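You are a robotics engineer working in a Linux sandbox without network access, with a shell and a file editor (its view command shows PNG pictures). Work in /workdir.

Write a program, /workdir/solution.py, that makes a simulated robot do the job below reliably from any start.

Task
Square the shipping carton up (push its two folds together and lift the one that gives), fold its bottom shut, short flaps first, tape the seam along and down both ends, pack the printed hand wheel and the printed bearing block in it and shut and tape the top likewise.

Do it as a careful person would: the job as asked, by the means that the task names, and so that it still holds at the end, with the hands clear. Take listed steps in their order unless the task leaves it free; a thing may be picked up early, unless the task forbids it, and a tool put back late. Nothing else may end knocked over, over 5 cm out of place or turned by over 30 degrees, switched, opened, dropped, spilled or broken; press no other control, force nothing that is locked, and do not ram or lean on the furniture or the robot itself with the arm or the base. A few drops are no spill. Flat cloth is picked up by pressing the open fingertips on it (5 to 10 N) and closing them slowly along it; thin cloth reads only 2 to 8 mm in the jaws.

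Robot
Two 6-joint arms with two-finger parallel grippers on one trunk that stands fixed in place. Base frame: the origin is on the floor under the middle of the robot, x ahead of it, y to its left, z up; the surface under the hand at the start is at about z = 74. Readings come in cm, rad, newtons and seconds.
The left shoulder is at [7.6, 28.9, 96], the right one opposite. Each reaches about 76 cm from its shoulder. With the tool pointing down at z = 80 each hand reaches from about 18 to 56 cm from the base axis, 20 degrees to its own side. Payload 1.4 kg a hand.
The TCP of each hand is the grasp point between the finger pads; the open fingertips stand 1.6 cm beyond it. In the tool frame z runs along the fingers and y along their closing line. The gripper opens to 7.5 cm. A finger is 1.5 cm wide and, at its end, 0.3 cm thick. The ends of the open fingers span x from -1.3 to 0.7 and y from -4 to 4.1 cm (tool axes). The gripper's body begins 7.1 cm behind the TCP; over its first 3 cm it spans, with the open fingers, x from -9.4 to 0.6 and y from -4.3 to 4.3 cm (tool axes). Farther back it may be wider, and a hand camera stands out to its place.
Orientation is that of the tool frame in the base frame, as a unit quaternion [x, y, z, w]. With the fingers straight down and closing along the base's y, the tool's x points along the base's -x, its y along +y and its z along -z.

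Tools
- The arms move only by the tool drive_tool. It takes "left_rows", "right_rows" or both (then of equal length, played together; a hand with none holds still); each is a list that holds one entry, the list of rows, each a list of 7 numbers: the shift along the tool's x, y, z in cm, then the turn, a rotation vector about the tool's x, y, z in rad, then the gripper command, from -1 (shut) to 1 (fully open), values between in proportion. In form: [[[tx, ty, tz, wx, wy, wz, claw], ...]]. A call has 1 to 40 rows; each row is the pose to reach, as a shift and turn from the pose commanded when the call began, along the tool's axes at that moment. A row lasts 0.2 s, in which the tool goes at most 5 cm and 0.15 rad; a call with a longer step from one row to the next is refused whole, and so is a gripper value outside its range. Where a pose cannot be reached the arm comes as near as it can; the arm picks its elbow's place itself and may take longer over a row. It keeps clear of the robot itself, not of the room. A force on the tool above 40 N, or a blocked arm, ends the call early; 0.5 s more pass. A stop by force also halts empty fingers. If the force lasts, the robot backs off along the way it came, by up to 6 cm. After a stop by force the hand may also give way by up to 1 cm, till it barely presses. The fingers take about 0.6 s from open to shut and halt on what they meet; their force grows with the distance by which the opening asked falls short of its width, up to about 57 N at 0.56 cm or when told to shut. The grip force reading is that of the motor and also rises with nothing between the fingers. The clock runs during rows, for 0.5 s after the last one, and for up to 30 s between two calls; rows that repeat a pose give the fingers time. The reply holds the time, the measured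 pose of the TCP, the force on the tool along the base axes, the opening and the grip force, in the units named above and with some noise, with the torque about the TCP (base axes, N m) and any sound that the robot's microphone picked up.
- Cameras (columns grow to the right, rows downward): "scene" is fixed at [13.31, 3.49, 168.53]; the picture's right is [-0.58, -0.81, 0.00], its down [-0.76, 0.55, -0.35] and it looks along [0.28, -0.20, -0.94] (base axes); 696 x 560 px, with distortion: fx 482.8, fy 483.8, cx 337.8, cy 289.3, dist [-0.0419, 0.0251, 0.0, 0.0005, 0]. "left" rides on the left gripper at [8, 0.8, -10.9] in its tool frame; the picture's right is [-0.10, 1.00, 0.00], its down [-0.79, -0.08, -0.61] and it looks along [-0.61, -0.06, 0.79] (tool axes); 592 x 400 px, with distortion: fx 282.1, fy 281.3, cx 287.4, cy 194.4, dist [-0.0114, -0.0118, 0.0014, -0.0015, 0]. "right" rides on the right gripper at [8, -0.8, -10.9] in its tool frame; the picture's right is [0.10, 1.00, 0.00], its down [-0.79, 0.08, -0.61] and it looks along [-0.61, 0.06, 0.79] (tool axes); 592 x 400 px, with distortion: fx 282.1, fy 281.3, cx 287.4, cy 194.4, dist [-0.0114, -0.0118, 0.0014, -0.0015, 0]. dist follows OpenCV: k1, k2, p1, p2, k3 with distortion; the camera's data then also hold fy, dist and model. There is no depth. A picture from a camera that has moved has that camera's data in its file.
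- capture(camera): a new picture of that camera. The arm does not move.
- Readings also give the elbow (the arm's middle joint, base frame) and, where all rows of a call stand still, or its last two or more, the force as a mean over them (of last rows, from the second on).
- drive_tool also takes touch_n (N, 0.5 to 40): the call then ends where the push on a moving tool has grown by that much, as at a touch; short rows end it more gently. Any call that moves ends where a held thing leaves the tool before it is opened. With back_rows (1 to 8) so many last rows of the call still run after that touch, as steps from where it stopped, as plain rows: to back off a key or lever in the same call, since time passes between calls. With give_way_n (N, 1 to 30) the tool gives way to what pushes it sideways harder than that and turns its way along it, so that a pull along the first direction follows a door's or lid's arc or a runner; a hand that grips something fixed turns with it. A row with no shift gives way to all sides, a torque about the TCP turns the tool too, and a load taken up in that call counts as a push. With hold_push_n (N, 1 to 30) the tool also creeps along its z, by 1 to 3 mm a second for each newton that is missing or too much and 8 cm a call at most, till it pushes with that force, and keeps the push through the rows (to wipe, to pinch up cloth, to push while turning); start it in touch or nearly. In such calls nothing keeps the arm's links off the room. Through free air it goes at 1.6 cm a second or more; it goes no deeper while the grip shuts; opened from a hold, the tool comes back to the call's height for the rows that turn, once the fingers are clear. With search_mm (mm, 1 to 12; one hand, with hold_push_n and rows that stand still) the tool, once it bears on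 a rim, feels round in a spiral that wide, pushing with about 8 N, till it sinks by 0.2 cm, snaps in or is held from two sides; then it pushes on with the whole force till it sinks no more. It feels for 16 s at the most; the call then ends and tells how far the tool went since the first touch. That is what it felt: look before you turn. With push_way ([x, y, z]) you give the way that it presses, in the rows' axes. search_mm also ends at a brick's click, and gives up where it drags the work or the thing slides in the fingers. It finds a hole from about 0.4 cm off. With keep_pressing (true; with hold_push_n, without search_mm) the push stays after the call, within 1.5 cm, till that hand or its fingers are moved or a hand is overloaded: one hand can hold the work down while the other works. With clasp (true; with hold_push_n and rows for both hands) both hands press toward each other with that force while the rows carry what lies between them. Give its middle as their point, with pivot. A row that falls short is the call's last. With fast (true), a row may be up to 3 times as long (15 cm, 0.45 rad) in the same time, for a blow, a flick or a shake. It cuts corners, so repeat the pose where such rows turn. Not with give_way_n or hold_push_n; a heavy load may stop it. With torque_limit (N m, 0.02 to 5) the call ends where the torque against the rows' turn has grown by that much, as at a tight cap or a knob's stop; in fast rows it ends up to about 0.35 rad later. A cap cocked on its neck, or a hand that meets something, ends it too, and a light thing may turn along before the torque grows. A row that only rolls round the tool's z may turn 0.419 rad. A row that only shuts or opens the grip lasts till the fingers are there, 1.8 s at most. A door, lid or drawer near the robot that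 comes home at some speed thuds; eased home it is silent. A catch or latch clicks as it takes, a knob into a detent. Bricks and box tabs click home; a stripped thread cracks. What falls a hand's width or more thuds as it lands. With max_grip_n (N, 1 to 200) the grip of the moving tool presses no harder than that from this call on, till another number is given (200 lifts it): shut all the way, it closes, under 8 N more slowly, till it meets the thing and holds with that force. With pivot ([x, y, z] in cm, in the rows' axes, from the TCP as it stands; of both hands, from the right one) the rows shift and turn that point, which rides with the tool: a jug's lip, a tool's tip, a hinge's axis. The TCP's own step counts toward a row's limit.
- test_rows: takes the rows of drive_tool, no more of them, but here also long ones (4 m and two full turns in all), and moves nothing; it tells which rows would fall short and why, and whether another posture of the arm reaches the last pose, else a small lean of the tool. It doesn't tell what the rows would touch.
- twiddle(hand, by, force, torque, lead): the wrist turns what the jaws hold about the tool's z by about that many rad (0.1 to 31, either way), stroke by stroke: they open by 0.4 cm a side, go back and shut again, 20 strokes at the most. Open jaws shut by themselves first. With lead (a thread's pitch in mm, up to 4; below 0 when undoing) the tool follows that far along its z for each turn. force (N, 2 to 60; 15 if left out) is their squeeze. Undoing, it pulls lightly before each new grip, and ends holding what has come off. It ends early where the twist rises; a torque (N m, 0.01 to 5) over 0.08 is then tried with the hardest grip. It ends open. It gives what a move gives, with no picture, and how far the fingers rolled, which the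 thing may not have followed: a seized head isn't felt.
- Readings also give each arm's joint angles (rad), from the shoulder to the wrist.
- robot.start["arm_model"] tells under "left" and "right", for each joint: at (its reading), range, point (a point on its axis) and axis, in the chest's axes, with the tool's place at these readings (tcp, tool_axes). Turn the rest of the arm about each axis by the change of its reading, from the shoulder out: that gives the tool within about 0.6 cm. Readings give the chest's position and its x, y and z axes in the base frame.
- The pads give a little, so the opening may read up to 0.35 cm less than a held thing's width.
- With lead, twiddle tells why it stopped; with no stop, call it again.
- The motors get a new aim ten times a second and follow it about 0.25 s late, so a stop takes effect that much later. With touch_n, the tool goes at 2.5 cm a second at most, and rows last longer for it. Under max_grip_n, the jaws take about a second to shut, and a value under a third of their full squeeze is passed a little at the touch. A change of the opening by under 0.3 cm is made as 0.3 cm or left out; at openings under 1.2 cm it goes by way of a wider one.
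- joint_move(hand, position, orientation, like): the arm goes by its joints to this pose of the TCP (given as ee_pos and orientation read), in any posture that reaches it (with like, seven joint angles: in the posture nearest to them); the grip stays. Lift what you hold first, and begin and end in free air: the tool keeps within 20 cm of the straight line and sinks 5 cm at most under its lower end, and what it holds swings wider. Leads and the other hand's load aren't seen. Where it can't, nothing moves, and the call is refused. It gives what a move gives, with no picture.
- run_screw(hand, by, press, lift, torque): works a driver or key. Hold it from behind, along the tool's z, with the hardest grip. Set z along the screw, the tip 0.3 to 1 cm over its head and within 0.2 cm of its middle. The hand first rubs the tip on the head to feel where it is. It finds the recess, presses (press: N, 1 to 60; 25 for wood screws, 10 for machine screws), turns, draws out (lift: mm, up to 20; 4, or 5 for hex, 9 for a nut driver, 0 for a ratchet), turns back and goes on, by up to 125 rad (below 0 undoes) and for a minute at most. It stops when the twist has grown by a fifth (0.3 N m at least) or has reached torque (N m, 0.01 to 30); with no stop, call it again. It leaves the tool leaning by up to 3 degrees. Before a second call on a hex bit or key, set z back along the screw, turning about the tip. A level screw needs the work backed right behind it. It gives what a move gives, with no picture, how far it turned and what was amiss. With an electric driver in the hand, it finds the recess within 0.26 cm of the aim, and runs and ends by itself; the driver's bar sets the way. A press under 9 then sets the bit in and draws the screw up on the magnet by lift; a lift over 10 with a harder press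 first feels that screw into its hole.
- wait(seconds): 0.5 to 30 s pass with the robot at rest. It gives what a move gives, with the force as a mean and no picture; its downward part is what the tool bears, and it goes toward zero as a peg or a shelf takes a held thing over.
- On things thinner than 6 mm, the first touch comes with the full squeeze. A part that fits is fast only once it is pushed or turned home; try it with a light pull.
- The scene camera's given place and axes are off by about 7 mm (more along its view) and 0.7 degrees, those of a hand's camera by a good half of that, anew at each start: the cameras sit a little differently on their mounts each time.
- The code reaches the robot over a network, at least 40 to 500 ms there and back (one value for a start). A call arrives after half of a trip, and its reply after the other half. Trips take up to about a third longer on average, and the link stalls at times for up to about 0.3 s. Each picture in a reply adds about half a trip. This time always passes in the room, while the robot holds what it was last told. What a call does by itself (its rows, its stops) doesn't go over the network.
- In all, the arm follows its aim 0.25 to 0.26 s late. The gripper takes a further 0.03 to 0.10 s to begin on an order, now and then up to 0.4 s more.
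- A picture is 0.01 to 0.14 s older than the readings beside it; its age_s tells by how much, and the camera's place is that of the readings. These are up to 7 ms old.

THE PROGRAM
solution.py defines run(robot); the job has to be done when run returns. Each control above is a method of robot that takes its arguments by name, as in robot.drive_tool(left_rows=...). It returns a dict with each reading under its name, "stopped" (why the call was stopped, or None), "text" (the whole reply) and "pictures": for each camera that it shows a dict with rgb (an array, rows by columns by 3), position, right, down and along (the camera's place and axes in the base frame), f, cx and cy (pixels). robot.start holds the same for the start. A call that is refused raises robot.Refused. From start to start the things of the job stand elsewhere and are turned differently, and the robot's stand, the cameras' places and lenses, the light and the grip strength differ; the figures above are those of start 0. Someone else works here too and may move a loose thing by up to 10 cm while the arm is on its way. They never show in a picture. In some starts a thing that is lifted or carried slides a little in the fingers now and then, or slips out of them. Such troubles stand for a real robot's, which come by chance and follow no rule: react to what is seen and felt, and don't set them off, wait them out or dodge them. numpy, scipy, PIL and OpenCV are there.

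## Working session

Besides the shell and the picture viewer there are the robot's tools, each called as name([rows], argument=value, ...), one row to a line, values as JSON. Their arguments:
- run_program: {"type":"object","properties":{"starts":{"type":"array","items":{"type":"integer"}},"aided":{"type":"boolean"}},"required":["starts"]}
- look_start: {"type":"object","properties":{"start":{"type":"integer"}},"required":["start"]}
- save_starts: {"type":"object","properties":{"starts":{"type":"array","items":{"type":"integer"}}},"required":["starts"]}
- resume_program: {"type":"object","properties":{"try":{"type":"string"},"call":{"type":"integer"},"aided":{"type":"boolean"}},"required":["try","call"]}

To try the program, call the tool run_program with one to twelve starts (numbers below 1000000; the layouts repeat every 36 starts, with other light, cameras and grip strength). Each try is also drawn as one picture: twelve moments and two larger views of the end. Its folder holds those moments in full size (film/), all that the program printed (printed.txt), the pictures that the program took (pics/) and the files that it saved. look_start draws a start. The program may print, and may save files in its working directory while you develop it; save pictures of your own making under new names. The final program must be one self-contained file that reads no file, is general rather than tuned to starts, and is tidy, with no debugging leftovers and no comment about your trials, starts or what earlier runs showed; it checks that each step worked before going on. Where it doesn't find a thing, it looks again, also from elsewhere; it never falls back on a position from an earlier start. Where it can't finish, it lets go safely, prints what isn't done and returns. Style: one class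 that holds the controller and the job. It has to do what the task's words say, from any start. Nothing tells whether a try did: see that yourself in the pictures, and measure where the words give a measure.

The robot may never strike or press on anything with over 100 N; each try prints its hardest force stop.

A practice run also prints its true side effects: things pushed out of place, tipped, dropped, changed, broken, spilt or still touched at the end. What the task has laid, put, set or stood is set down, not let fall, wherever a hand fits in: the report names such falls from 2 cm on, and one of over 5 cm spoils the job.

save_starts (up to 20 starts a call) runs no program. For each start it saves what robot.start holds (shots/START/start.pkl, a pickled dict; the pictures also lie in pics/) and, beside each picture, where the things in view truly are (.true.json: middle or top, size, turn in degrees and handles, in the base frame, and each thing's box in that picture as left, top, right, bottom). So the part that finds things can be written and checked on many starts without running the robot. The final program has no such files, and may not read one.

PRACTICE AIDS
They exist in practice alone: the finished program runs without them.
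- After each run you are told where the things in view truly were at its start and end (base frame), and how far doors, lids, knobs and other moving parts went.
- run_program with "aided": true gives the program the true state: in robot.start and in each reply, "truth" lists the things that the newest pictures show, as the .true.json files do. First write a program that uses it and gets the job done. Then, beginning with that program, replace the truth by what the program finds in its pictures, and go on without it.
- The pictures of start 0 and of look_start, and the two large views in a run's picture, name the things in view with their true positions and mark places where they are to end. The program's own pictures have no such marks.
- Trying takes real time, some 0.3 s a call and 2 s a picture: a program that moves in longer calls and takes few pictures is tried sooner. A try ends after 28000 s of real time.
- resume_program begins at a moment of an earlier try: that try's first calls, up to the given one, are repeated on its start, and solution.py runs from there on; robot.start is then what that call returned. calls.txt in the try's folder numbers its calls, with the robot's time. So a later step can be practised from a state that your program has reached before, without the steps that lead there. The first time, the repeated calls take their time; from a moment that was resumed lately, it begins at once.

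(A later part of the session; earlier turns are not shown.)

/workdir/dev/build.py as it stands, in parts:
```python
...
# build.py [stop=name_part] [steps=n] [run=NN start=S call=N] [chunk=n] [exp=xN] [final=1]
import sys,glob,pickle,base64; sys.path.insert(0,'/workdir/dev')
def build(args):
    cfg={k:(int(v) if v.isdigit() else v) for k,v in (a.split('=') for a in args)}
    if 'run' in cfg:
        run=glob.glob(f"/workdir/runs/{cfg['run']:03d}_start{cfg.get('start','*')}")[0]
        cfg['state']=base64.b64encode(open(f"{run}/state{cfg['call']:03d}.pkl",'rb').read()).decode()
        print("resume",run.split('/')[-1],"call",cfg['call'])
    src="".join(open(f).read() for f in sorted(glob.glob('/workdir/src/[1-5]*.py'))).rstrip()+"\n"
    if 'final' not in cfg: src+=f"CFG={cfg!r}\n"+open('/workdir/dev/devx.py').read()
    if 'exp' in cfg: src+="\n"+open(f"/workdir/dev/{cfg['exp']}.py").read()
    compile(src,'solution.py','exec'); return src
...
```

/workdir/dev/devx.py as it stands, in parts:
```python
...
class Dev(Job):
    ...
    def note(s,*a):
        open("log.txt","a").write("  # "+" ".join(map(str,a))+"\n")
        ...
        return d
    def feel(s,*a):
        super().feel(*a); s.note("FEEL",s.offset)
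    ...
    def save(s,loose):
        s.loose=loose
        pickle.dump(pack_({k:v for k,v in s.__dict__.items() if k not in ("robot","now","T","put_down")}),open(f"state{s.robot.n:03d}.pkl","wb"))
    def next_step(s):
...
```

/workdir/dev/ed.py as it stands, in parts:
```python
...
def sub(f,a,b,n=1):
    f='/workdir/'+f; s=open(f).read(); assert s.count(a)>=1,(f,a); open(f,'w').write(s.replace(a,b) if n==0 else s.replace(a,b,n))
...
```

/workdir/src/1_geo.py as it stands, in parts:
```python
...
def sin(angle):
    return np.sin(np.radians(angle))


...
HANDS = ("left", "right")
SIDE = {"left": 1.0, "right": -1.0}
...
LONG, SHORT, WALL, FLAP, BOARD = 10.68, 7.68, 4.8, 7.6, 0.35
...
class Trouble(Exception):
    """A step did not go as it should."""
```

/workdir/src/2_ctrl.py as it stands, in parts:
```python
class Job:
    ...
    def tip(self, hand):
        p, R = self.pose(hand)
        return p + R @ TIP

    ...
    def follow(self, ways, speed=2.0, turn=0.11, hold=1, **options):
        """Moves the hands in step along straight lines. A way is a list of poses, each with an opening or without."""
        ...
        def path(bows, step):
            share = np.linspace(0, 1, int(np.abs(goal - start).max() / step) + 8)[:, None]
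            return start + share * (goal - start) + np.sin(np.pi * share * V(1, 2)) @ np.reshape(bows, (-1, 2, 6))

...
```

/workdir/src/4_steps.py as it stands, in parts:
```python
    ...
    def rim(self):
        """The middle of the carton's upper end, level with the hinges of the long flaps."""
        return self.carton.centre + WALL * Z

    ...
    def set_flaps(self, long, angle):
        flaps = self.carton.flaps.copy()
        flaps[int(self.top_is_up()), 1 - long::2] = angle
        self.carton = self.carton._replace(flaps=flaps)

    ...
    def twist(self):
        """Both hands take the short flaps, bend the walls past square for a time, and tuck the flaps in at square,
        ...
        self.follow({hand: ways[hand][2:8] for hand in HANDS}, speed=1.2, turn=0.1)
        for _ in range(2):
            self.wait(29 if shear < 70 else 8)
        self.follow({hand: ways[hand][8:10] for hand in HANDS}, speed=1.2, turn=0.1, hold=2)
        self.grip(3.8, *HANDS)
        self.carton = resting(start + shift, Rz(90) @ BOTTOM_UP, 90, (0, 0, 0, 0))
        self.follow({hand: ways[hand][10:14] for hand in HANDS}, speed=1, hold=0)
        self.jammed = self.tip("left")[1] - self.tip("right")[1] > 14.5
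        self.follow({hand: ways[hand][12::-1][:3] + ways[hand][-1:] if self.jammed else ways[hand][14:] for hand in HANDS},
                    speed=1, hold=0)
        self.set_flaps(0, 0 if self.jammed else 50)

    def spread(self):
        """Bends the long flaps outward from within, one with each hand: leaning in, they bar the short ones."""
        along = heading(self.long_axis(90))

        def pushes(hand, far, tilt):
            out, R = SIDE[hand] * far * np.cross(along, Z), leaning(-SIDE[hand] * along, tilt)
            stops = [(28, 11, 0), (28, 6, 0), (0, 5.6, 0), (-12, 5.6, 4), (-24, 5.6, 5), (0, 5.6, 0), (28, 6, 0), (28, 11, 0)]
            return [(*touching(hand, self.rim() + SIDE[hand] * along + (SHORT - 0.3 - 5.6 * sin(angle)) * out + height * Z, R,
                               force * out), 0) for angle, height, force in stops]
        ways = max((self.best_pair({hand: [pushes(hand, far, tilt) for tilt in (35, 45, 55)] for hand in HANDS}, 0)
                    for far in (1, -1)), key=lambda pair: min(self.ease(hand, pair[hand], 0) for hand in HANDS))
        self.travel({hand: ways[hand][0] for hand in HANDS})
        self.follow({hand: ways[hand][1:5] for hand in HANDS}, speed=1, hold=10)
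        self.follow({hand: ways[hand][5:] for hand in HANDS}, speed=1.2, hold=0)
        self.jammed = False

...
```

```bash
cd /workdir; cat > /tmp/e.py <<'E'
import sys; sys.path.insert(0,'/workdir/dev')
from ed import *
G,VI,C,S,ST,T=['src/'+f for f in ('1_geo.py','1z_vision.py','2_ctrl.py','3_see.py','4_steps.py','5_tape.py')]
sub(ST,'''        self.follow({hand: ways[hand][12::-1][:3] + ways[hand][-1:] if self.jammed else ways[hand][14:] for hand in HANDS},
                    speed=1, hold=0)
        self.set_flaps(0, 0 if self.jammed else 50)
''','''        if self.jammed:
            self.follow({hand: [way[9][:2], (way[9][0] + 4.5 * Z, way[9][1])] for hand, way in ways.items()}, speed=1, hold=0)
            raise Trouble("the short flaps don't fold")
        self.follow({hand: ways[hand][14:] for hand in HANDS}, speed=1, hold=0)
        self.set_flaps(0, 50)
''')
sub(ST,'self.rim() + SIDE[hand] * along + (SHORT - 0.3 - 5.6 * sin(angle)) * out + height * Z, R,\n                               force * out), 0) for angle','self.rim() + (SHORT - 0.3 - 5.6 * sin(angle)) * out + height * Z, R, force * out), 0)\n                    for angle')
sub(ST,'(-12, 5.6, 4), (-24, 5.6, 5)','(-10, 5.6, 3), (-20, 5.6, 4)')
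sub('dev/devx.py','''    def spread''','''    def spread''') if False else None
sub('dev/devx.py','''    def feel(s,*a):''','''    def twist(s):
        f=s.follow
        def g(*a,**k): f(*a,**k); s.note("TIPS",round(s.tip("left")[1]-s.tip("right")[1],1))
        s.follow=g
        try: super().twist()
        finally: del s.follow
    def feel(s,*a):''')
sub('dev/devx.py','"robot","now","T","put_down"','"robot","now","T","put_down","follow"')
E
python3 /tmp/e.py; python3 dev/build.py
```

```text
(no output)
```

run_program(starts=[101,108,110,105,107,195,197,146,179,125], aided=true)

```text
start 101: the program ran to its end; ended at 1196 s after 474 calls; force stops 3, the hardest at 54 N; side effects: none; picture: runs/100_start101/film.png
truly, at the start (base frame, cm): shipping carton middle [50.9, -6.0, 74.2], turned -104.0 degrees; printed hand wheel middle [31.8, 18.2, 75.5], turned -120.0 degrees; shipping carton inside top [46.8, -5.0, 81.8], turned -104.0 degrees; printed bearing block middle [42.9, 17.0, 75.7], turned 25.0 degrees; shipping carton back bottom flap middle [38.9, -18.4, 75.1], turned to 0.0 degrees (shut 90.0, open 0.0); shipping carton front bottom flap middle [42.6, -3.9, 74.2], turned to 0.0 degrees (shut 90.0, open 0.0); shipping carton left bottom flap middle [43.7, -1.1, 74.8], turned to 0.0 degrees (shut 90.0, open 0.0); shipping carton back wall middle [47.2, -20.5, 75.1], turned to 178.0 degrees (shut 90.0, open 0.0); shipping carton left wall middle [51.7, -3.1, 74.8], turned to 2.0 degrees (shut 90.0, open 0.0); shipping carton back top flap middle [55.6, -22.7, 75.1], turned to 0.0 degrees (shut 90.0, open 0.0); shipping carton front top flap middle [59.3, -8.1, 74.2], turned to 0.0 degrees (shut 90.0, open 0.0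); shipping carton left top flap middle [59.6, -5.1, 74.8], turned to 0.0 degrees (shut 90.0, open 0.0); red tape gun middle [49.1, -43.0, 76.9], turned -1.0 degrees
truly, at the end (base frame, cm): shipping carton middle [45.1, 8.7, 79.0], turned -11.0 degrees; printed hand wheel middle [38.9, -0.9, 76.2], turned 52.0 degrees; shipping carton inside top [43.7, 1.1, 74.8], turned -11.0 degrees; red tape gun middle [38.0, -38.0, 76.9], turned 60.0 degrees; stepper driver middle [48.9, -59.0, 75.1], turned -5.0 degrees; stepper driver middle [45.2, -64.5, 75.1], turned -98.0 degrees; stepper driver middle [52.7, -64.5, 75.1], turned 100.0 degrees; shipping carton back wall middle [42.3, -6.5, 79.0], turned to 90.1 degrees (shut 90.0, open 0.0); control unit middle [48.2, -81.0, 78.6], turned -90.0 degrees; shipping carton back top flap middle [43.0, -2.7, 83.8], turned to 90.8 degrees (shut 90.0, open 0.0); shipping carton back bottom flap middle [43.0, -2.7, 74.2], turned to 90.0 degrees (shut 90.0, open 0.0)
truly, parts that move: shipping carton back bottom flap turns from 90 (shut) to 0 (open) degrees: 0 at the start, -6.8 to 90.7 on the way, 90 at the end; shipping carton front bottom flap turns from 90 (shut) to 0 (open) degrees: 0 at the start, -0.3 to 90.6 on the way, 90.1 at the end; shipping carton left bottom flap turns from 90 (shut) to 0 (open) degrees: 0 at the start, -0.4 to 158.9 on the way, 89.8 at the end; shipping carton back wall turns from 90 (shut) to 0 (open) degrees: 178 at the start, 45 to 178 on the way, 90.1 at the end; shipping carton left wall turns from 90 (shut) to 0 (open) degrees: 2 at the start, 2 to 135 on the way, 89.9 at the end; shipping carton back top flap turns from 90 (shut) to 0 (open) degrees: 0 at the start, -1.6 to 90.8 on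 the way, 90.8 at the end; shipping carton front top flap turns from 90 (shut) to 0 (open) degrees: 0 at the start, -1.5 to 90.8 on the way, 90.8 at the end; shipping carton left top flap turns from 90 (shut) to 0 (open) degrees: 0 at the start, -8.4 to 157.7 on the way, 97.3 at the end
T18 tape the top @384: a pose is out of reach tape>tape_wall><genexpr>>roll>roll
T18 tape the top @388: the left arm was held back let_loose>let_loose>bring_gun>give_room>travel
T19 tape the top @414: the gun does not meet the carton tape>feel_for_carton>feel
T20 tape the top @433: stopped in row 11 (left hand): the force on the tool passed its limit at 52 tape
T21 tape the top @449: stopped in row 14 (left hand): the force on the tool passed its limit at 54 tape
T22 tape the top @465: stopped in row 15 (left hand): the force on the tool passed its limit at 53 tape
Not done: could not tape the top nor do what comes after it. Last trouble: stopped in row 15 (left hand): the force on the tool passed its limit at 53 N (the readings are from after the stop); the commanded pose is now the measured one

start 108: the program ran to its end; ended at 1416 s after 436 calls; force stops 0; side effects: none; picture: runs/100_start108/film.png
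truly, at the start (base frame, cm): shipping carton middle [37.8, -14.4, 74.2], turned -90.0 degrees; printed hand wheel middle [34.2, 3.4, 75.5], turned -122.0 degrees; shipping carton inside top [33.6, -14.3, 81.8], turned -90.0 degrees; printed bearing block middle [45.7, 2.8, 75.7], turned -108.0 degrees; shipping carton back wall middle [37.7, -29.3, 75.1], turned to 178.0 degrees (shut 90.0, open 0.0); shipping carton back bottom flap middle [29.1, -29.3, 75.1], turned to 0.0 degrees (shut 90.0, open 0.0); shipping carton right wall middle [37.7, -32.4, 74.4], turned to 2.0 degrees (shut 90.0, open 0.0); shipping carton right bottom flap middle [29.5, -32.3, 74.4], turned to -0.0 degrees (shut 90.0, open 0.0); shipping carton back top flap middle [46.4, -29.4, 75.1], turned to 0.0 degrees (shut 90.0, open 0.0); shipping carton right top flap middle [46.0, -32.4, 74.4], turned to -0.0 degrees (shut 90.0, open 0.0); shipping carton front bottom flap middle [29.2, -14.3, 74.2], turned to 0.0 degrees (shut 90.0, open 0.0); shipping carton left wall middle [37.8, -11.3, 74.8], turned to 2.0 degrees (shut 90.0, open 0.0); shipping carton left bottom flap middle [29.6, -11.3, 74.8], turned to 0.0 degrees (shut 90.0, open 0.0); shipping carton front top flap middle [46.4, -14.4, 74.2], turned to 0.0 degrees (shut 90.0, open 0.0); shipping carton left top flap middle [46.0, -11.4, 74.8], turned to 0.0 degrees (shut 90.0, open 0.0); red tape gun middle [46.5, -56.8, 76.9], turned 1.0 degrees
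truly, at the end (base frame, cm): shipping carton middle [52.3, -1.3, 79.0], turned -92.0 degrees; printed hand wheel middle [42.4, 3.1, 76.2], turned -121.0 degrees; printed bearing block middle [48.7, 4.2, 76.4], turned -91.0 degrees; shipping carton left top flap middle [44.9, 5.8, 84.0], turned to 80.6 degrees (shut 90.0, open 0.0); shipping carton left wall middle [45.0, 9.6, 79.0], turned to 89.2 degrees (shut 90.0, open 0.0); shipping carton back top flap middle [37.0, -0.9, 87.6], turned to 1.2 degrees (shut 90.0, open 0.0); shipping carton front top flap middle [52.8, -1.3, 87.6], turned to -7.8 degrees (shut 90.0, open 0.0); shipping carton left bottom flap middle [44.9, 5.8, 74.5], turned to 89.7 degrees (shut 90.0, open 0.0); shipping carton back wall middle [36.9, -0.9, 79.0], turned to 90.8 degrees (shut 90.0, open 0.0); shipping carton right top flap middle [44.3, -7.9, 83.0], turned to 96.4 degrees (shut 90.0, open 0.0); red tape gun middle [40.9, -55.1, 76.9], turned 19.0 degrees; shipping carton front bottom flap middle [48.5, -1.1, 74.2], turned to 90.0 degrees (shut 90.0, open 0.0); stepper driver middle [41.5, -69.0, 75.1], turned 82.0 degrees; shipping carton right bottom flap middle [44.3, -7.9, 74.5], turned to 89.7 degrees (shut 90.0, open 0.0); shipping carton right wall middle [44.2, -11.7, 79.0], turned to 89.2 degrees (shut 90.0, open 0.0); stepper driver middle [45.2, -74.5, 75.1], turned -98.0 degrees
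truly, parts that move: shipping carton back wall turns from 90 (shut) to 0 (open) degrees: 178 at the start, 45.1 to 178 on the way, 90.8 at the end; shipping carton back bottom flap turns from 90 (shut) to 0 (open) degrees: 0 at the start, -8.5 to 90.4 on the way, 90 at the end; shipping carton right wall turns from 90 (shut) to 0 (open) degrees: 2 at the start, 2 to 134.9 on the way, 89.2 at the end; shipping carton right bottom flap turns from 90 (shut) to 0 (open) degrees: -0 at the start, -1 to 156.2 on the way, 89.7 at the end; shipping carton back top flap turns from 90 (shut) to 0 (open) degrees: 0 at the start, -14.8 to 3.4 on the way, 1.2 at the end; shipping carton right top flap turns from 90 (shut) to 0 (open) degrees: -0 at the start, -1.7 to 158.2 on the way, 96.4 at the end; shipping carton front bottom flap turns from 90 (shut) to 0 (open) degrees: 0 at the start, -3.5 to 90.8 on the way, 90 at the end; shipping carton left wall turns from 90 (shut) to 0 (open) degrees: 2 at the start, 2 to 134.9 on the way, 89.2 at the end
Not done: could not spread the long top flaps nor do what comes after it. Last trouble: none

start 110: the program ran to its end; ended at 1101 s after 417 calls; force stops 0; side effects: none; picture: runs/100_start110/film.png
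truly, at the start (base frame, cm): shipping carton middle [40.9, -0.9, 74.2], turned -79.0 degrees; printed hand wheel middle [60.6, 23.9, 75.5], turned 101.0 degrees; shipping carton inside top [36.7, -1.8, 81.8], turned -79.0 degrees; printed bearing block middle [36.4, 21.2, 75.7], turned 141.0 degrees; stepper driver middle [41.5, -54.0, 75.1], turned 82.0 degrees; red tape gun middle [44.3, -34.9, 76.9], turned 5.0 degrees; stepper driver middle [37.7, -59.5, 75.1], turned -90.0 degrees; stepper driver middle [48.9, -54.0, 75.1], turned -5.0 degrees; stepper driver middle [45.2, -59.5, 75.1], turned -98.0 degrees; shipping carton right bottom flap middle [36.3, -20.2, 74.4], turned to -0.0 degrees (shut 90.0, open 0.0); shipping carton back bottom flap middle [35.3, -17.3, 75.1], turned to 0.0 degrees (shut 90.0, open 0.0); stepper driver middle [52.7, -59.5, 75.1], turned 100.0 degrees; shipping carton back wall middle [43.8, -15.6, 75.1], turned to 178.0 degrees (shut 90.0, open 0.0); fan mount middle [34.2, -76.0, 74.7], turned -90.0 degrees; control unit middle [48.2, -76.0, 78.6], turned -90.0 degrees; shipping carton back top flap middle [52.3, -13.9, 75.1], turned to 0.0 degrees (shut 90.0, open 0.0)
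truly, at the end (base frame, cm): shipping carton middle [43.6, -1.3, 79.0], turned -28.0 degrees; printed hand wheel middle [35.1, -9.8, 76.2], turned -66.0 degrees; red tape gun middle [44.1, -34.5, 76.9], turned 8.0 degrees; stepper driver middle [41.5, -54.0, 75.1], turned 82.0 degrees; stepper driver middle [48.9, -54.0, 75.1], turned -5.0 degrees; shipping carton back wall middle [36.3, -14.8, 79.0], turned to 90.0 degrees (shut 90.0, open 0.0); stepper driver middle [37.7, -59.5, 75.1], turned -90.0 degrees; stepper driver middle [45.2, -59.5, 75.1], turned -98.0 degrees; shipping carton back top flap middle [38.1, -11.5, 83.8], turned to 90.7 degrees (shut 90.0, open 0.0); shipping carton right top flap middle [46.0, -11.3, 83.0], turned to 96.0 degrees (shut 90.0, open 0.0); shipping carton right wall middle [49.4, -13.2, 79.0], turned to 90.0 degrees (shut 90.0, open 0.0); shipping carton back bottom flap middle [38.1, -11.5, 74.2], turned to 90.0 degrees (shut 90.0, open 0.0); stepper driver middle [52.7, -59.5, 75.1], turned 100.0 degrees; shipping carton left top flap middle [33.9, -4.8, 83.0], turned to 96.5 degrees (shut 90.0, open 0.0); shipping carton front top flap middle [41.8, -4.7, 83.8], turned to 90.6 degrees (shut 90.0, open 0.0); shipping carton left wall middle [30.6, -3.0, 79.0], turned to 90.0 degrees (shut 90.0, open 0.0)
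truly, parts that move: shipping carton right bottom flap turns from 90 (shut) to 0 (open) degrees: -0 at the start, -1.7 to 159.1 on the way, 90.9 at the end; shipping carton back bottom flap turns from 90 (shut) to 0 (open) degrees: 0 at the start, -5.7 to 90.8 on the way, 90 at the end; shipping carton back wall turns from 90 (shut) to 0 (open) degrees: 178 at the start, 45 to 178 on the way, 90 at the end; shipping carton back top flap turns from 90 (shut) to 0 (open) degrees: 0 at the start, -2.4 to 90.7 on the way, 90.7 at the end; shipping carton front bottom flap turns from 90 (shut) to 0 (open) degrees: 0 at the start, -1.8 to 90.8 on the way, 90.1 at the end; shipping carton left wall turns from 90 (shut) to 0 (open) degrees: 2 at the start, 2 to 135 on the way, 90 at the end; shipping carton left bottom flap turns from 90 (shut) to 0 (open) degrees: 0 at the start, 0 to 160.2 on the way, 89.9 at the end; shipping carton front top flap turns from 90 (shut) to 0 (open) degrees: 0 at the start, -0.4 to 90.6 on the way, 90.6 at the end
END None calls 417 t 1101 err [-0.3 -0.3]
Done: the carton is packed and taped.

start 105: the program ran to its end; ended at 755 s after 301 calls; force stops 1, the hardest at 56 N; side effects: none; picture: runs/100_start105/film.png
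truly, at the start (base frame, cm): shipping carton middle [35.1, 2.4, 74.2], turned -77.0 degrees; printed hand wheel middle [36.1, 21.6, 75.5], turned 172.0 degrees; shipping carton inside top [31.0, 1.4, 81.8], turned -77.0 degrees; printed bearing block middle [46.0, 24.4, 75.7], turned 140.0 degrees; shipping carton left bottom flap middle [26.4, 3.4, 74.8], turned to 0.0 degrees (shut 90.0, open 0.0); shipping carton front bottom flap middle [26.7, 0.4, 74.2], turned to 0.0 degrees (shut 90.0, open 0.0); shipping carton left wall middle [34.5, 5.3, 74.8], turned to 2.0 degrees (shut 90.0, open 0.0); shipping carton back bottom flap middle [30.1, -14.2, 75.1], turned to 0.0 degrees (shut 90.0, open 0.0); shipping carton back wall middle [38.5, -12.2, 75.1], turned to 178.0 degrees (shut 90.0, open 0.0); shipping carton left top flap middle [42.5, 7.2, 74.8], turned to 0.0 degrees (shut 90.0, open 0.0); shipping carton front top flap middle [43.5, 4.3, 74.2], turned to 0.0 degrees (shut 90.0, open 0.0); shipping carton back top flap middle [46.9, -10.3, 75.1], turned to 0.0 degrees (shut 90.0, open 0.0); carton leaflet middle [65.8, 1.4, 87.3], turned -100.0 degrees
truly, at the end (base frame, cm): shipping carton middle [28.3, -14.4, 86.4], turned -81.0 degrees; printed hand wheel middle [49.8, 4.7, 75.5], turned 123.0 degrees; shipping carton inside top [35.9, -13.3, 90.6], turned -81.0 degrees; printed bearing block middle [50.5, -2.6, 75.7], turned -163.0 degrees; shipping carton right bottom flap middle [36.8, -28.1, 94.6], turned to -1.1 degrees (shut 90.0, open 0.0); shipping carton right wall middle [36.8, -28.0, 86.4], turned to 57.1 degrees (shut 90.0, open 0.0); shipping carton back bottom flap middle [42.3, -20.5, 95.0], turned to 0.0 degrees (shut 90.0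, open 0.0); shipping carton front bottom flap middle [28.3, -14.4, 95.0], turned to 0.1 degrees (shut 90.0, open 0.0); shipping carton back wall middle [42.3, -20.5, 86.4], turned to 122.9 degrees (shut 90.0, open 0.0); shipping carton right top flap middle [36.8, -28.0, 78.2], turned to 0.2 degrees (shut 90.0, open 0.0); red tape gun middle [38.9, -41.5, 76.9], turned 8.0 degrees; shipping carton left bottom flap middle [33.8, -6.9, 94.6], turned to -0.1 degrees (shut 90.0, open 0.0); shipping carton back top flap middle [42.3, -20.5, 77.8], turned to 0.8 degrees (shut 90.0, open 0.0); stepper driver middle [36.5, -54.0, 75.1], turned 82.0 degrees; shipping carton front top flap middle [28.3, -14.4, 77.8], turned to 0.9 degrees (shut 90.0, open 0.0); shipping carton left wall middle [33.8, -6.9, 86.4], turned to 57.1 degrees (shut 90.0, open 0.0)
truly, parts that move: shipping carton left bottom flap turns from 90 (shut) to 0 (open) degrees: 0 at the start, -0.1 to 0 on the way, -0.1 at the end; shipping carton front bottom flap turns from 90 (shut) to 0 (open) degrees: 0 at the start, 0 to 0.1 on the way, 0.1 at the end; shipping carton left wall turns from 90 (shut) to 0 (open) degrees: 2 at the start, 2 to 109.5 on the way, 57.1 at the end; shipping carton back bottom flap turns from 90 (shut) to 0 (open) degrees: 0 at the start, -10.3 to 11.2 on the way, 0 at the end; shipping carton back wall turns from 90 (shut) to 0 (open) degrees: 178 at the start, 70.5 to 178 on the way, 122.9 at the end; shipping carton left top flap turns from 90 (shut) to 0 (open) degrees: 0 at the start, -3 to 0.6 on the way, -0.7 at the end; shipping carton front top flap turns from 90 (shut) to 0 (open) degrees: 0 at the start, 0 to 6.8 on the way, 0.9 at the end; shipping carton back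 top flap turns from 90 (shut) to 0 (open) degrees: 0 at the start, 0 to 0.8 on the way, 0.8 at the end
T1 open the flat carton @28: the right arm was held back open_up>slide_along
T2 open the flat carton @40: stopped in row 5 (left hand): the force on the tool passed its limit at 56  open_up>make_room>clear_away>store>pick
T12 stand the carton up @271: the fingers missed the flap stand_up
T13 stand the carton up @287: the fingers missed the flap stand_up
T14 stand the carton up @293: a pose is out of reach stand_up
Not done: could not stand the carton up nor do what comes after it. Last trouble: a pose is out of reach

start 107: the program ran to its end; ended at 1225 s after 419 calls; force stops 0; side effects: none; picture: runs/100_start107/film.png
truly, at the start (base frame, cm): shipping carton middle [43.7, -18.2, 74.2], turned -65.0 degrees; printed hand wheel middle [49.7, 3.3, 75.5], turned 33.0 degrees; shipping carton inside top [39.9, -20.0, 81.8], turned -65.0 degrees; printed bearing block middle [42.8, 2.0, 75.7], turned 86.0 degrees; shipping carton front bottom flap middle [35.9, -21.9, 74.2], turned to 0.0 degrees (shut 90.0, open 0.0); shipping carton back bottom flap middle [42.2, -35.5, 75.1], turned to 0.0 degrees (shut 90.0, open 0.0); shipping carton left bottom flap middle [34.9, -19.0, 74.8], turned to 0.0 degrees (shut 90.0, open 0.0); shipping carton back wall middle [50.0, -31.8, 75.1], turned to 178.0 degrees (shut 90.0, open 0.0); shipping carton left wall middle [42.4, -15.5, 74.8], turned to 2.0 degrees (shut 90.0, open 0.0); shipping carton left top flap middle [49.9, -12.0, 74.8], turned to 0.0 degrees (shut 90.0, open 0.0); shipping carton front top flap middle [51.5, -14.6, 74.2], turned to 0.0 degrees (shut 90.0, open 0.0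); shipping carton back top flap middle [57.9, -28.1, 75.1], turned to 0.0 degrees (shut 90.0, open 0.0); red tape gun middle [60.6, -54.8, 76.9], turned 3.0 degrees
truly, at the end (base frame, cm): shipping carton middle [47.1, 9.9, 79.0], turned -10.0 degrees; printed hand wheel middle [43.1, 0.1, 76.1], turned 89.0 degrees; shipping carton inside top [45.8, 2.4, 74.8], turned -10.0 degrees; red tape gun middle [60.5, -54.4, 76.9], turned 2.0 degrees; stepper driver middle [53.9, -69.0, 75.1], turned -5.0 degrees; stepper driver middle [50.2, -74.5, 75.1], turned -98.0 degrees; stepper driver middle [57.7, -74.5, 75.1], turned 100.0 degrees; control board leaflet middle [78.6, -91.0, 87.3], turned -90.0 degrees
truly, parts that move: shipping carton front bottom flap turns from 90 (shut) to 0 (open) degrees: 0 at the start, 0 to 90.6 on the way, 90 at the end; shipping carton back bottom flap turns from 90 (shut) to 0 (open) degrees: 0 at the start, -7.2 to 90.7 on the way, 90 at the end; shipping carton left bottom flap turns from 90 (shut) to 0 (open) degrees: 0 at the start, -1.8 to 156.3 on the way, 89.9 at the end; shipping carton back wall turns from 90 (shut) to 0 (open) degrees: 178 at the start, 45 to 178 on the way, 89.9 at the end; shipping carton left wall turns from 90 (shut) to 0 (open) degrees: 2 at the start, 2 to 135 on the way, 90.1 at the end; shipping carton left top flap turns from 90 (shut) to 0 (open) degrees: 0 at the start, -8.3 to 154.2 on the way, 97.2 at the end; shipping carton front top flap turns from 90 (shut) to 0 (open) degrees: 0 at the start, -0.7 to 90.8 on the way, 90.8 at the end; shipping carton back top flap turns from 90 (shut) to 0 (open) degrees: 0 at the start, -0.8 to 90.7 on the way, 90.6 at the end
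END None calls 419 t 1225 err [-0.7  0.3]
Done: the carton is packed and taped.

start 195: the program ran to its end; ended at 668 s after 268 calls; force stops 0; side effects: none; picture: runs/100_start195/film.png
truly, at the start (base frame, cm): shipping carton middle [45.5, -8.2, 74.2], turned -82.0 degrees; printed hand wheel middle [35.9, 13.7, 75.5], turned -26.0 degrees; shipping carton inside top [41.3, -8.8, 81.8], turned -82.0 degrees; printed bearing block middle [56.4, 16.3, 75.7], turned -122.0 degrees; shipping carton back bottom flap middle [39.0, -24.2, 75.1], turned to 0.0 degrees (shut 90.0, open 0.0); shipping carton front bottom flap middle [36.9, -9.4, 74.2], turned to 0.0 degrees (shut 90.0, open 0.0); shipping carton left bottom flap middle [36.9, -6.4, 74.8], turned to 0.0 degrees (shut 90.0, open 0.0); shipping carton right bottom flap middle [39.9, -27.2, 74.4], turned to -0.0 degrees (shut 90.0, open 0.0); shipping carton back wall middle [47.6, -23.0, 75.1], turned to 178.0 degrees (shut 90.0, open 0.0); shipping carton left wall middle [45.0, -5.2, 74.8], turned to 2.0 degrees (shut 90.0, open 0.0); shipping carton right wall middle [48.0, -26.0, 74.4], turned to 2.0 degrees (shut 90.0, open 0.0); shipping carton back top flap middle [56.1, -21.8, 75.1], turned to 0.0 degrees (shut 90.0, open 0.0); shipping carton front top flap middle [54.0, -7.0, 74.2], turned to 0.0 degrees (shut 90.0, open 0.0); shipping carton left top flap middle [53.2, -4.0, 74.8], turned to 0.0 degrees (shut 90.0, open 0.0); shipping carton right top flap middle [56.2, -24.8, 74.4], turned to -0.0 degrees (shut 90.0, open 0.0); carton leaflet middle [71.9, -11.0, 87.3], turned -84.0 degrees
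truly, at the end (base frame, cm): shipping carton middle [37.4, -17.2, 86.4], turned -24.0 degrees; printed hand wheel middle [35.2, 16.6, 75.5], turned -52.0 degrees; printed bearing block middle [55.8, 17.2, 75.7], turned -142.0 degrees; stepper driver middle [37.7, -64.5, 75.1], turned -90.0 degrees; stepper driver middle [41.5, -59.0, 75.1], turned 82.0 degrees; stepper driver middle [45.2, -64.5, 75.1], turned -98.0 degrees; fan mount middle [34.2, -81.0, 74.7], turned -90.0 degrees; stepper driver middle [48.9, -59.0, 75.1], turned -5.0 degrees; stepper driver middle [52.7, -64.5, 75.1], turned 100.0 degrees; red tape gun middle [49.8, -47.9, 76.9], turned -9.0 degrees; control unit middle [48.2, -81.0, 78.6], turned -90.0 degrees
truly, parts that move: shipping carton back bottom flap turns from 90 (shut) to 0 (open) degrees: 0 at the start, -5.3 to 14 on the way, 1.4 at the end; shipping carton front bottom flap turns from 90 (shut) to 0 (open) degrees: 0 at the start, -1.5 to 90.4 on the way, 53.3 at the end; shipping carton left bottom flap turns from 90 (shut) to 0 (open) degrees: 0 at the start, -1.2 to 157.9 on the way, 93.6 at the end; shipping carton right bottom flap turns from 90 (shut) to 0 (open) degrees: -0 at the start, -3 to 156.2 on the way, 92.4 at the end; shipping carton back wall turns from 90 (shut) to 0 (open) degrees: 178 at the start, 45 to 178 on the way, 92.6 at the end; shipping carton left wall turns from 90 (shut) to 0 (open) degrees: 2 at the start, 2 to 135 on the way, 87.4 at the end; shipping carton right wall turns from 90 (shut) to 0 (open) degrees: 2 at the start, 2 to 135 on the way, 87.4 at the end; shipping carton back top flap turns from 90 (shut) to 0 (open) degrees: 0 at the start, -0.2 to 1.4 on the way, 0.7 at the end
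T10 turn the carton for it @194: the fingers missed the flap turn
T11 turn the carton for it @204: the fingers missed the flap turn
T12 turn the carton for it @214: the fingers missed the flap turn
T13 turn the carton for it @224: the fingers missed the flap turn
T14 turn the carton for it @233: the fingers missed the flap turn
T15 turn the carton for it @243: the fingers missed the flap turn
T16 turn the carton for it @253: the fingers missed the flap turn
T17 turn the carton for it @263: the fingers missed the flap turn
Not done: could not turn the carton for its long bottom flaps nor do what comes after it. Last trouble: the fingers missed the flap

start 197: the program ran to its end; ended at 782 s after 264 calls; force stops 1, the hardest at 40 N; side effects: none; picture: runs/100_start197/film.png
truly, at the start (base frame, cm): shipping carton middle [44.7, -24.8, 74.2], turned -83.0 degrees; printed hand wheel middle [38.3, 1.7, 75.5], turned 49.0 degrees; shipping carton inside top [40.6, -25.4, 81.8], turned -83.0 degrees; printed bearing block middle [54.2, 0.3, 75.7], turned 75.0 degrees; shipping carton left bottom flap middle [36.2, -22.9, 74.8], turned to 0.0 degrees (shut 90.0, open 0.0); shipping carton front bottom flap middle [36.2, -25.9, 74.2], turned to 0.0 degrees (shut 90.0, open 0.0); shipping carton left wall middle [44.4, -21.9, 74.8], turned to 2.0 degrees (shut 90.0, open 0.0); shipping carton back bottom flap middle [38.1, -40.8, 75.1], turned to 0.0 degrees (shut 90.0, open 0.0); shipping carton right bottom flap middle [38.8, -43.7, 74.4], turned to -0.0 degrees (shut 90.0, open 0.0); shipping carton back wall middle [46.6, -39.7, 75.1], turned to 178.0 degrees (shut 90.0, open 0.0); shipping carton left top flap middle [52.5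, -20.8, 74.8], turned to 0.0 degrees (shut 90.0, open 0.0); shipping carton right wall middle [47.0, -42.7, 74.4], turned to 2.0 degrees (shut 90.0, open 0.0); shipping carton front top flap middle [53.3, -23.8, 74.2], turned to 0.0 degrees (shut 90.0, open 0.0); shipping carton back top flap middle [55.2, -38.6, 75.1], turned to 0.0 degrees (shut 90.0, open 0.0); shipping carton right top flap middle [55.2, -41.7, 74.4], turned to -0.0 degrees (shut 90.0, open 0.0); red tape gun middle [49.0, -60.4, 76.9], turned 13.0 degrees
truly, at the end (base frame, cm): shipping carton middle [35.0, -12.9, 86.4], turned -91.0 degrees; printed hand wheel middle [54.3, 3.8, 75.5], turned 23.0 degrees; shipping carton inside top [42.6, -13.1, 90.6], turned -91.0 degrees; printed bearing block middle [28.4, 4.0, 75.7], turned -52.0 degrees; shipping carton left wall middle [42.9, -2.8, 86.4], turned to 87.5 degrees (shut 90.0, open 0.0); shipping carton left bottom flap middle [42.7, -6.5, 90.5], turned to 94.8 degrees (shut 90.0, open 0.0); shipping carton left top flap middle [42.9, -2.7, 78.2], turned to -1.2 degrees (shut 90.0, open 0.0); shipping carton front bottom flap middle [34.7, -12.9, 95.0], turned to -3.2 degrees (shut 90.0, open 0.0); shipping carton back bottom flap middle [50.7, -14.0, 95.0], turned to -6.4 degrees (shut 90.0, open 0.0); shipping carton back wall middle [50.3, -13.9, 86.4], turned to 92.5 degrees (shut 90.0, open 0.0); shipping carton front top flap middle [35.0, -12.9, 77.8], turned to 0.1 degrees (shut 90.0, open 0.0); stepper driver middle [37.7, -79.5, 75.1], turned -90.0 degrees; shipping carton back top flap middle [50.3, -13.9, 77.8], turned to 0.2 degrees (shut 90.0, open 0.0); shipping carton right bottom flap middle [42.6, -20.3, 90.3], turned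 to 97.7 degrees (shut 90.0, open 0.0); stepper driver middle [41.5, -74.0, 75.1], turned 82.0 degrees
truly, parts that move: shipping carton left bottom flap turns from 90 (shut) to 0 (open) degrees: 0 at the start, 0 to 160.6 on the way, 94.8 at the end; shipping carton front bottom flap turns from 90 (shut) to 0 (open) degrees: 0 at the start, -15.7 to 0 on the way, -3.2 at the end; shipping carton left wall turns from 90 (shut) to 0 (open) degrees: 2 at the start, 2 to 134.7 on the way, 87.5 at the end; shipping carton back bottom flap turns from 90 (shut) to 0 (open) degrees: 0 at the start, -17.4 to 9.5 on the way, -6.4 at the end; shipping carton right bottom flap turns from 90 (shut) to 0 (open) degrees: -0 at the start, -2.3 to 161.4 on the way, 97.7 at the end; shipping carton back wall turns from 90 (shut) to 0 (open) degrees: 178 at the start, 45.3 to 178 on the way, 92.5 at the end; shipping carton left top flap turns from 90 (shut) to 0 (open) degrees: 0 at the start, -1.7 to 0 on the way, -1.2 at the end; shipping carton right wall turns from 90 (shut) to 0 (open) degrees: 2 at the start, 2 to 134.7 on the way, 87.5 at the end
T2 open the flat carton @37: the block was moved open_up>make_room>clear_away>store>pick>see_close
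T3 open the flat carton @44: stopped in row 3 (left hand): the force on the tool passed its limit at 40  open_up>make_room>clear_away>store>pick>grip
Not done: could not spread the long bottom flaps nor do what comes after it. Last trouble: stopped in row 3 (left hand): the force on the tool passed its limit at 40 N (the readings are from after the stop); the commanded pose is now the measured one

start 146: the program ran to its end; ended at 1160 s after 433 calls; force stops 0; side effects: none; picture: runs/100_start146/film.png
truly, at the start (base frame, cm): shipping carton middle [40.9, -0.9, 74.2], turned -79.0 degrees; printed hand wheel middle [60.6, 23.9, 75.5], turned 101.0 degrees; shipping carton inside top [36.7, -1.8, 81.8], turned -79.0 degrees; printed bearing block middle [36.4, 21.2, 75.7], turned 141.0 degrees; shipping carton back bottom flap middle [35.3, -17.3, 75.1], turned to 0.0 degrees (shut 90.0, open 0.0); shipping carton front bottom flap middle [32.4, -2.6, 74.2], turned to 0.0 degrees (shut 90.0, open 0.0); shipping carton right bottom flap middle [36.3, -20.2, 74.4], turned to -0.0 degrees (shut 90.0, open 0.0); shipping carton left bottom flap middle [32.2, 0.4, 74.8], turned to 0.0 degrees (shut 90.0, open 0.0); shipping carton back wall middle [43.8, -15.6, 75.1], turned to 178.0 degrees (shut 90.0, open 0.0); shipping carton right wall middle [44.4, -18.6, 74.4], turned to 2.0 degrees (shut 90.0, open 0.0); shipping carton left wall middle [40.3, 2.0, 74.8], turned to 2.0 degrees (shut 90.0, open 0.0); shipping carton back top flap middle [52.3, -13.9, 75.1], turned to 0.0 degrees (shut 90.0, open 0.0); shipping carton front top flap middle [49.3, 0.8, 74.2], turned to 0.0 degrees (shut 90.0, open 0.0); shipping carton right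 top flap middle [52.5, -16.9, 74.4], turned to -0.0 degrees (shut 90.0, open 0.0); shipping carton left top flap middle [48.3, 3.7, 74.8], turned to 0.0 degrees (shut 90.0, open 0.0); red tape gun middle [44.3, -34.9, 76.9], turned 5.0 degrees
truly, at the end (base frame, cm): shipping carton middle [42.1, -2.9, 79.0], turned -27.0 degrees; printed hand wheel middle [34.1, -10.7, 76.2], turned -106.0 degrees; fan mount middle [34.2, -76.0, 74.7], turned -90.0 degrees
truly, parts that move: shipping carton back bottom flap turns from 90 (shut) to 0 (open) degrees: 0 at the start, -6 to 90.4 on the way, 90 at the end; shipping carton front bottom flap turns from 90 (shut) to 0 (open) degrees: 0 at the start, -1.9 to 90.7 on the way, 90.1 at the end; shipping carton right bottom flap turns from 90 (shut) to 0 (open) degrees: -0 at the start, -0.1 to 157.7 on the way, 90.3 at the end; shipping carton left bottom flap turns from 90 (shut) to 0 (open) degrees: 0 at the start, 0 to 161.5 on the way, 89.8 at the end; shipping carton back wall turns from 90 (shut) to 0 (open) degrees: 178 at the start, 45 to 178 on the way, 91.2 at the end; shipping carton right wall turns from 90 (shut) to 0 (open) degrees: 2 at the start, 2 to 135 on the way, 88.8 at the end; shipping carton left wall turns from 90 (shut) to 0 (open) degrees: 2 at the start, 2 to 135 on the way, 88.8 at the end; shipping carton back top flap turns from 90 (shut) to 0 (open) degrees: 0 at the start, -2.4 to 90.6 on the way, 90.5 at the end
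T13 pack the wheel @262: the wheel was moved pack>pick>see_close
END None calls 433 t 1159 err [-0.6 -0.9]
Done: the carton is packed and taped.

start 179: the program ran to its end; ended at 1267 s after 460 calls; force stops 0; side effects: none; picture: runs/100_start179/film.png
truly, at the start (base frame, cm): shipping carton middle [43.7, -18.2, 74.2], turned -65.0 degrees; printed hand wheel middle [49.7, 3.3, 75.5], turned 33.0 degrees; shipping carton inside top [39.9, -20.0, 81.8], turned -65.0 degrees; printed bearing block middle [42.8, 2.0, 75.7], turned 86.0 degrees; shipping carton left bottom flap middle [34.9, -19.0, 74.8], turned to 0.0 degrees (shut 90.0, open 0.0); shipping carton front bottom flap middle [35.9, -21.9, 74.2], turned to 0.0 degrees (shut 90.0, open 0.0); shipping carton left wall middle [42.4, -15.5, 74.8], turned to 2.0 degrees (shut 90.0, open 0.0); shipping carton back bottom flap middle [42.2, -35.5, 75.1], turned to 0.0 degrees (shut 90.0, open 0.0); shipping carton left top flap middle [49.9, -12.0, 74.8], turned to 0.0 degrees (shut 90.0, open 0.0); shipping carton back wall middle [50.0, -31.8, 75.1], turned to 178.0 degrees (shut 90.0, open 0.0); shipping carton right bottom flap middle [43.9, -38.0, 74.4], turned to -0.0 degrees (shut 90.0, open 0.0); shipping carton front top flap middle [51.5, -14.6, 74.2], turned to 0.0 degrees (shut 90.0, open 0.0); shipping carton right wall middle [51.3, -34.5, 74.4], turned to 2.0 degrees (shut 90.0, open 0.0); shipping carton back top flap middle [57.9, -28.1, 75.1], turned to 0.0 degrees (shut 90.0, open 0.0); shipping carton right top flap middle [58.8, -31.0, 74.4], turned to -0.0 degrees (shut 90.0, open 0.0)
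truly, at the end (base frame, cm): shipping carton middle [48.2, 6.2, 79.0], turned -16.0 degrees; printed hand wheel middle [45.1, -3.4, 75.9], turned 18.0 degrees; shipping carton inside top [46.1, -1.2, 74.8], turned -16.0 degrees; printed bearing block middle [47.4, 2.3, 76.4], turned -19.0 degrees; fan mount middle [39.2, -91.0, 74.7], turned -90.0 degrees; stepper driver middle [46.5, -69.0, 75.1], turned 82.0 degrees
truly, parts that move: shipping carton left bottom flap turns from 90 (shut) to 0 (open) degrees: 0 at the start, -0.6 to 158.1 on the way, 89.7 at the end; shipping carton front bottom flap turns from 90 (shut) to 0 (open) degrees: 0 at the start, 0 to 90.7 on the way, 90 at the end; shipping carton left wall turns from 90 (shut) to 0 (open) degrees: 2 at the start, 2 to 135 on the way, 90 at the end; shipping carton back bottom flap turns from 90 (shut) to 0 (open) degrees: 0 at the start, -7.1 to 90.6 on the way, 90 at the end; shipping carton left top flap turns from 90 (shut) to 0 (open) degrees: 0 at the start, -8.5 to 154 on the way, 95.9 at the end; shipping carton back wall turns from 90 (shut) to 0 (open) degrees: 178 at the start, 45 to 178 on the way, 90 at the end; shipping carton right bottom flap turns from 90 (shut) to 0 (open) degrees: -0 at the start, -0.2 to 155.5 on the way, 89.7 at the end; shipping carton front top flap turns from 90 (shut) to 0 (open) degrees: 0 at the start, -0.1 to 90.7 on the way, 90.6 at the end
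END None calls 460 t 1266 err [-0.  -1.1]
Done: the carton is packed and taped.

start 125: the program ran to its end; ended at 1740 s after 792 calls; force stops 0; side effects: tape gun is still touched; picture: runs/100_start125/film.png
truly, at the start (base frame, cm): shipping carton middle [44.7, -24.8, 74.2], turned -83.0 degrees; printed hand wheel middle [38.3, 1.7, 75.5], turned 49.0 degrees; shipping carton inside top [40.6, -25.4, 81.8], turned -83.0 degrees; printed bearing block middle [54.2, 0.3, 75.7], turned 75.0 degrees; shipping carton back bottom flap middle [38.1, -40.8, 75.1], turned to 0.0 degrees (shut 90.0, open 0.0); shipping carton back wall middle [46.6, -39.7, 75.1], turned to 178.0 degrees (shut 90.0, open 0.0); shipping carton front bottom flap middle [36.2, -25.9, 74.2], turned to 0.0 degrees (shut 90.0, open 0.0); shipping carton left bottom flap middle [36.2, -22.9, 74.8], turned to 0.0 degrees (shut 90.0, open 0.0); shipping carton back top flap middle [55.2, -38.6, 75.1], turned to 0.0 degrees (shut 90.0, open 0.0); shipping carton left wall middle [44.4, -21.9, 74.8], turned to 2.0 degrees (shut 90.0, open 0.0); red tape gun middle [49.0, -60.4, 76.9], turned 13.0 degrees; shipping carton front top flap middle [53.3, -23.8, 74.2], turned to 0.0 degrees (shut 90.0, open 0.0); shipping carton left top flap middle [52.5, -20.8, 74.8], turned to 0.0 degrees (shut 90.0, open 0.0); stepper driver middle [41.5, -74.0, 75.1], turned 82.0 degrees; stepper driver middle [48.9, -74.0, 75.1], turned -5.0 degrees
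truly, at the end (base frame, cm): shipping carton middle [36.5, -3.2, 79.0], turned 125.0 degrees; printed hand wheel middle [44.9, 2.8, 75.8], turned -99.0 degrees; shipping carton inside top [42.8, 1.2, 74.8], turned 125.0 degrees; printed bearing block middle [42.4, -4.2, 76.4], turned -52.0 degrees; shipping carton back top flap middle [45.9, 3.6, 83.8], turned to 90.6 degrees (shut 90.0, open 0.0); shipping carton left top flap middle [46.7, -4.4, 83.0], turned to 95.6 degrees (shut 90.0, open 0.0); red tape gun middle [34.9, 12.3, 99.3], turned -59.0 degrees; shipping carton front top flap middle [39.7, -1.0, 83.8], turned to 90.6 degrees (shut 90.0, open 0.0); shipping carton right top flap middle [38.9, 6.9, 83.1], turned to 94.0 degrees (shut 90.0, open 0.0); shipping carton back wall middle [49.1, 5.8, 79.0], turned to 90.6 degrees (shut 90.0, open 0.0); shipping carton left wall middle [48.9, -7.5, 79.0], turned to 89.4 degrees (shut 90.0, open 0.0); shipping carton left bottom flap middle [46.7, -4.3, 74.5], turned to 89.7 degrees (shut 90.0, open 0.0); shipping carton front bottom flap middle [39.7, -1.0, 74.2], turned to 90.0 degrees (shut 90.0, open 0.0); shipping carton right wall middle [36.7, 10.0, 79.0], turned to 89.4 degrees (shut 90.0, open 0.0); carton leaflet middle [75.2, -20.8, 87.3], turned -78.0 degrees
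truly, parts that move: shipping carton back bottom flap turns from 90 (shut) to 0 (open) degrees: 0 at the start, -6.2 to 90.4 on the way, 90 at the end; shipping carton back wall turns from 90 (shut) to 0 (open) degrees: 178 at the start, 46.6 to 178 on the way, 90.6 at the end; shipping carton front bottom flap turns from 90 (shut) to 0 (open) degrees: 0 at the start, -2.5 to 90.8 on the way, 90 at the end; shipping carton left bottom flap turns from 90 (shut) to 0 (open) degrees: 0 at the start, 0 to 159.2 on the way, 89.7 at the end; shipping carton back top flap turns from 90 (shut) to 0 (open) degrees: 0 at the start, -0.6 to 90.6 on the way, 90.6 at the end; shipping carton left wall turns from 90 (shut) to 0 (open) degrees: 2 at the start, 2 to 133.4 on the way, 89.4 at the end; shipping carton front top flap turns from 90 (shut) to 0 (open) degrees: 0 at the start, -0.2 to 90.7 on the way, 90.6 at the end; shipping carton left top flap turns from 90 (shut) to 0 (open) degrees: 0 at the start, -8.3 to 157.3 on the way, 95.6 at the end
T18 tape the top @378: the tape does not take on the end wall tape
T18 tape the top @382: the left arm was held back let_loose>let_loose>bring_gun>give_room>travel
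T19 tape the top @446: it found no way there; nothing moved tape>travel>settle>g>call
T20 tape the top @580: the left arm was held back tape
T20 tape the top @582: the right arm was held back let_loose>let_loose>withdraw
T21 tape the top @706: it found no way there; nothing moved tape>travel>settle>g>call
T22 tape the top @781: it found no way there; nothing moved tape>travel>settle>g>call
T22 tape the top @783: the right arm was held back let_loose>let_loose>withdraw
T22 tape the top @785: the right arm was held back let_loose>let_loose>withdraw
T22 tape the top @787: the right arm was held back let_loose>let_loose>withdraw
T22 tape the top @789: the right arm was held back let_loose>let_loose>withdraw
Not done: could not tape the top nor do what comes after it. Last trouble: the right arm was held back
```

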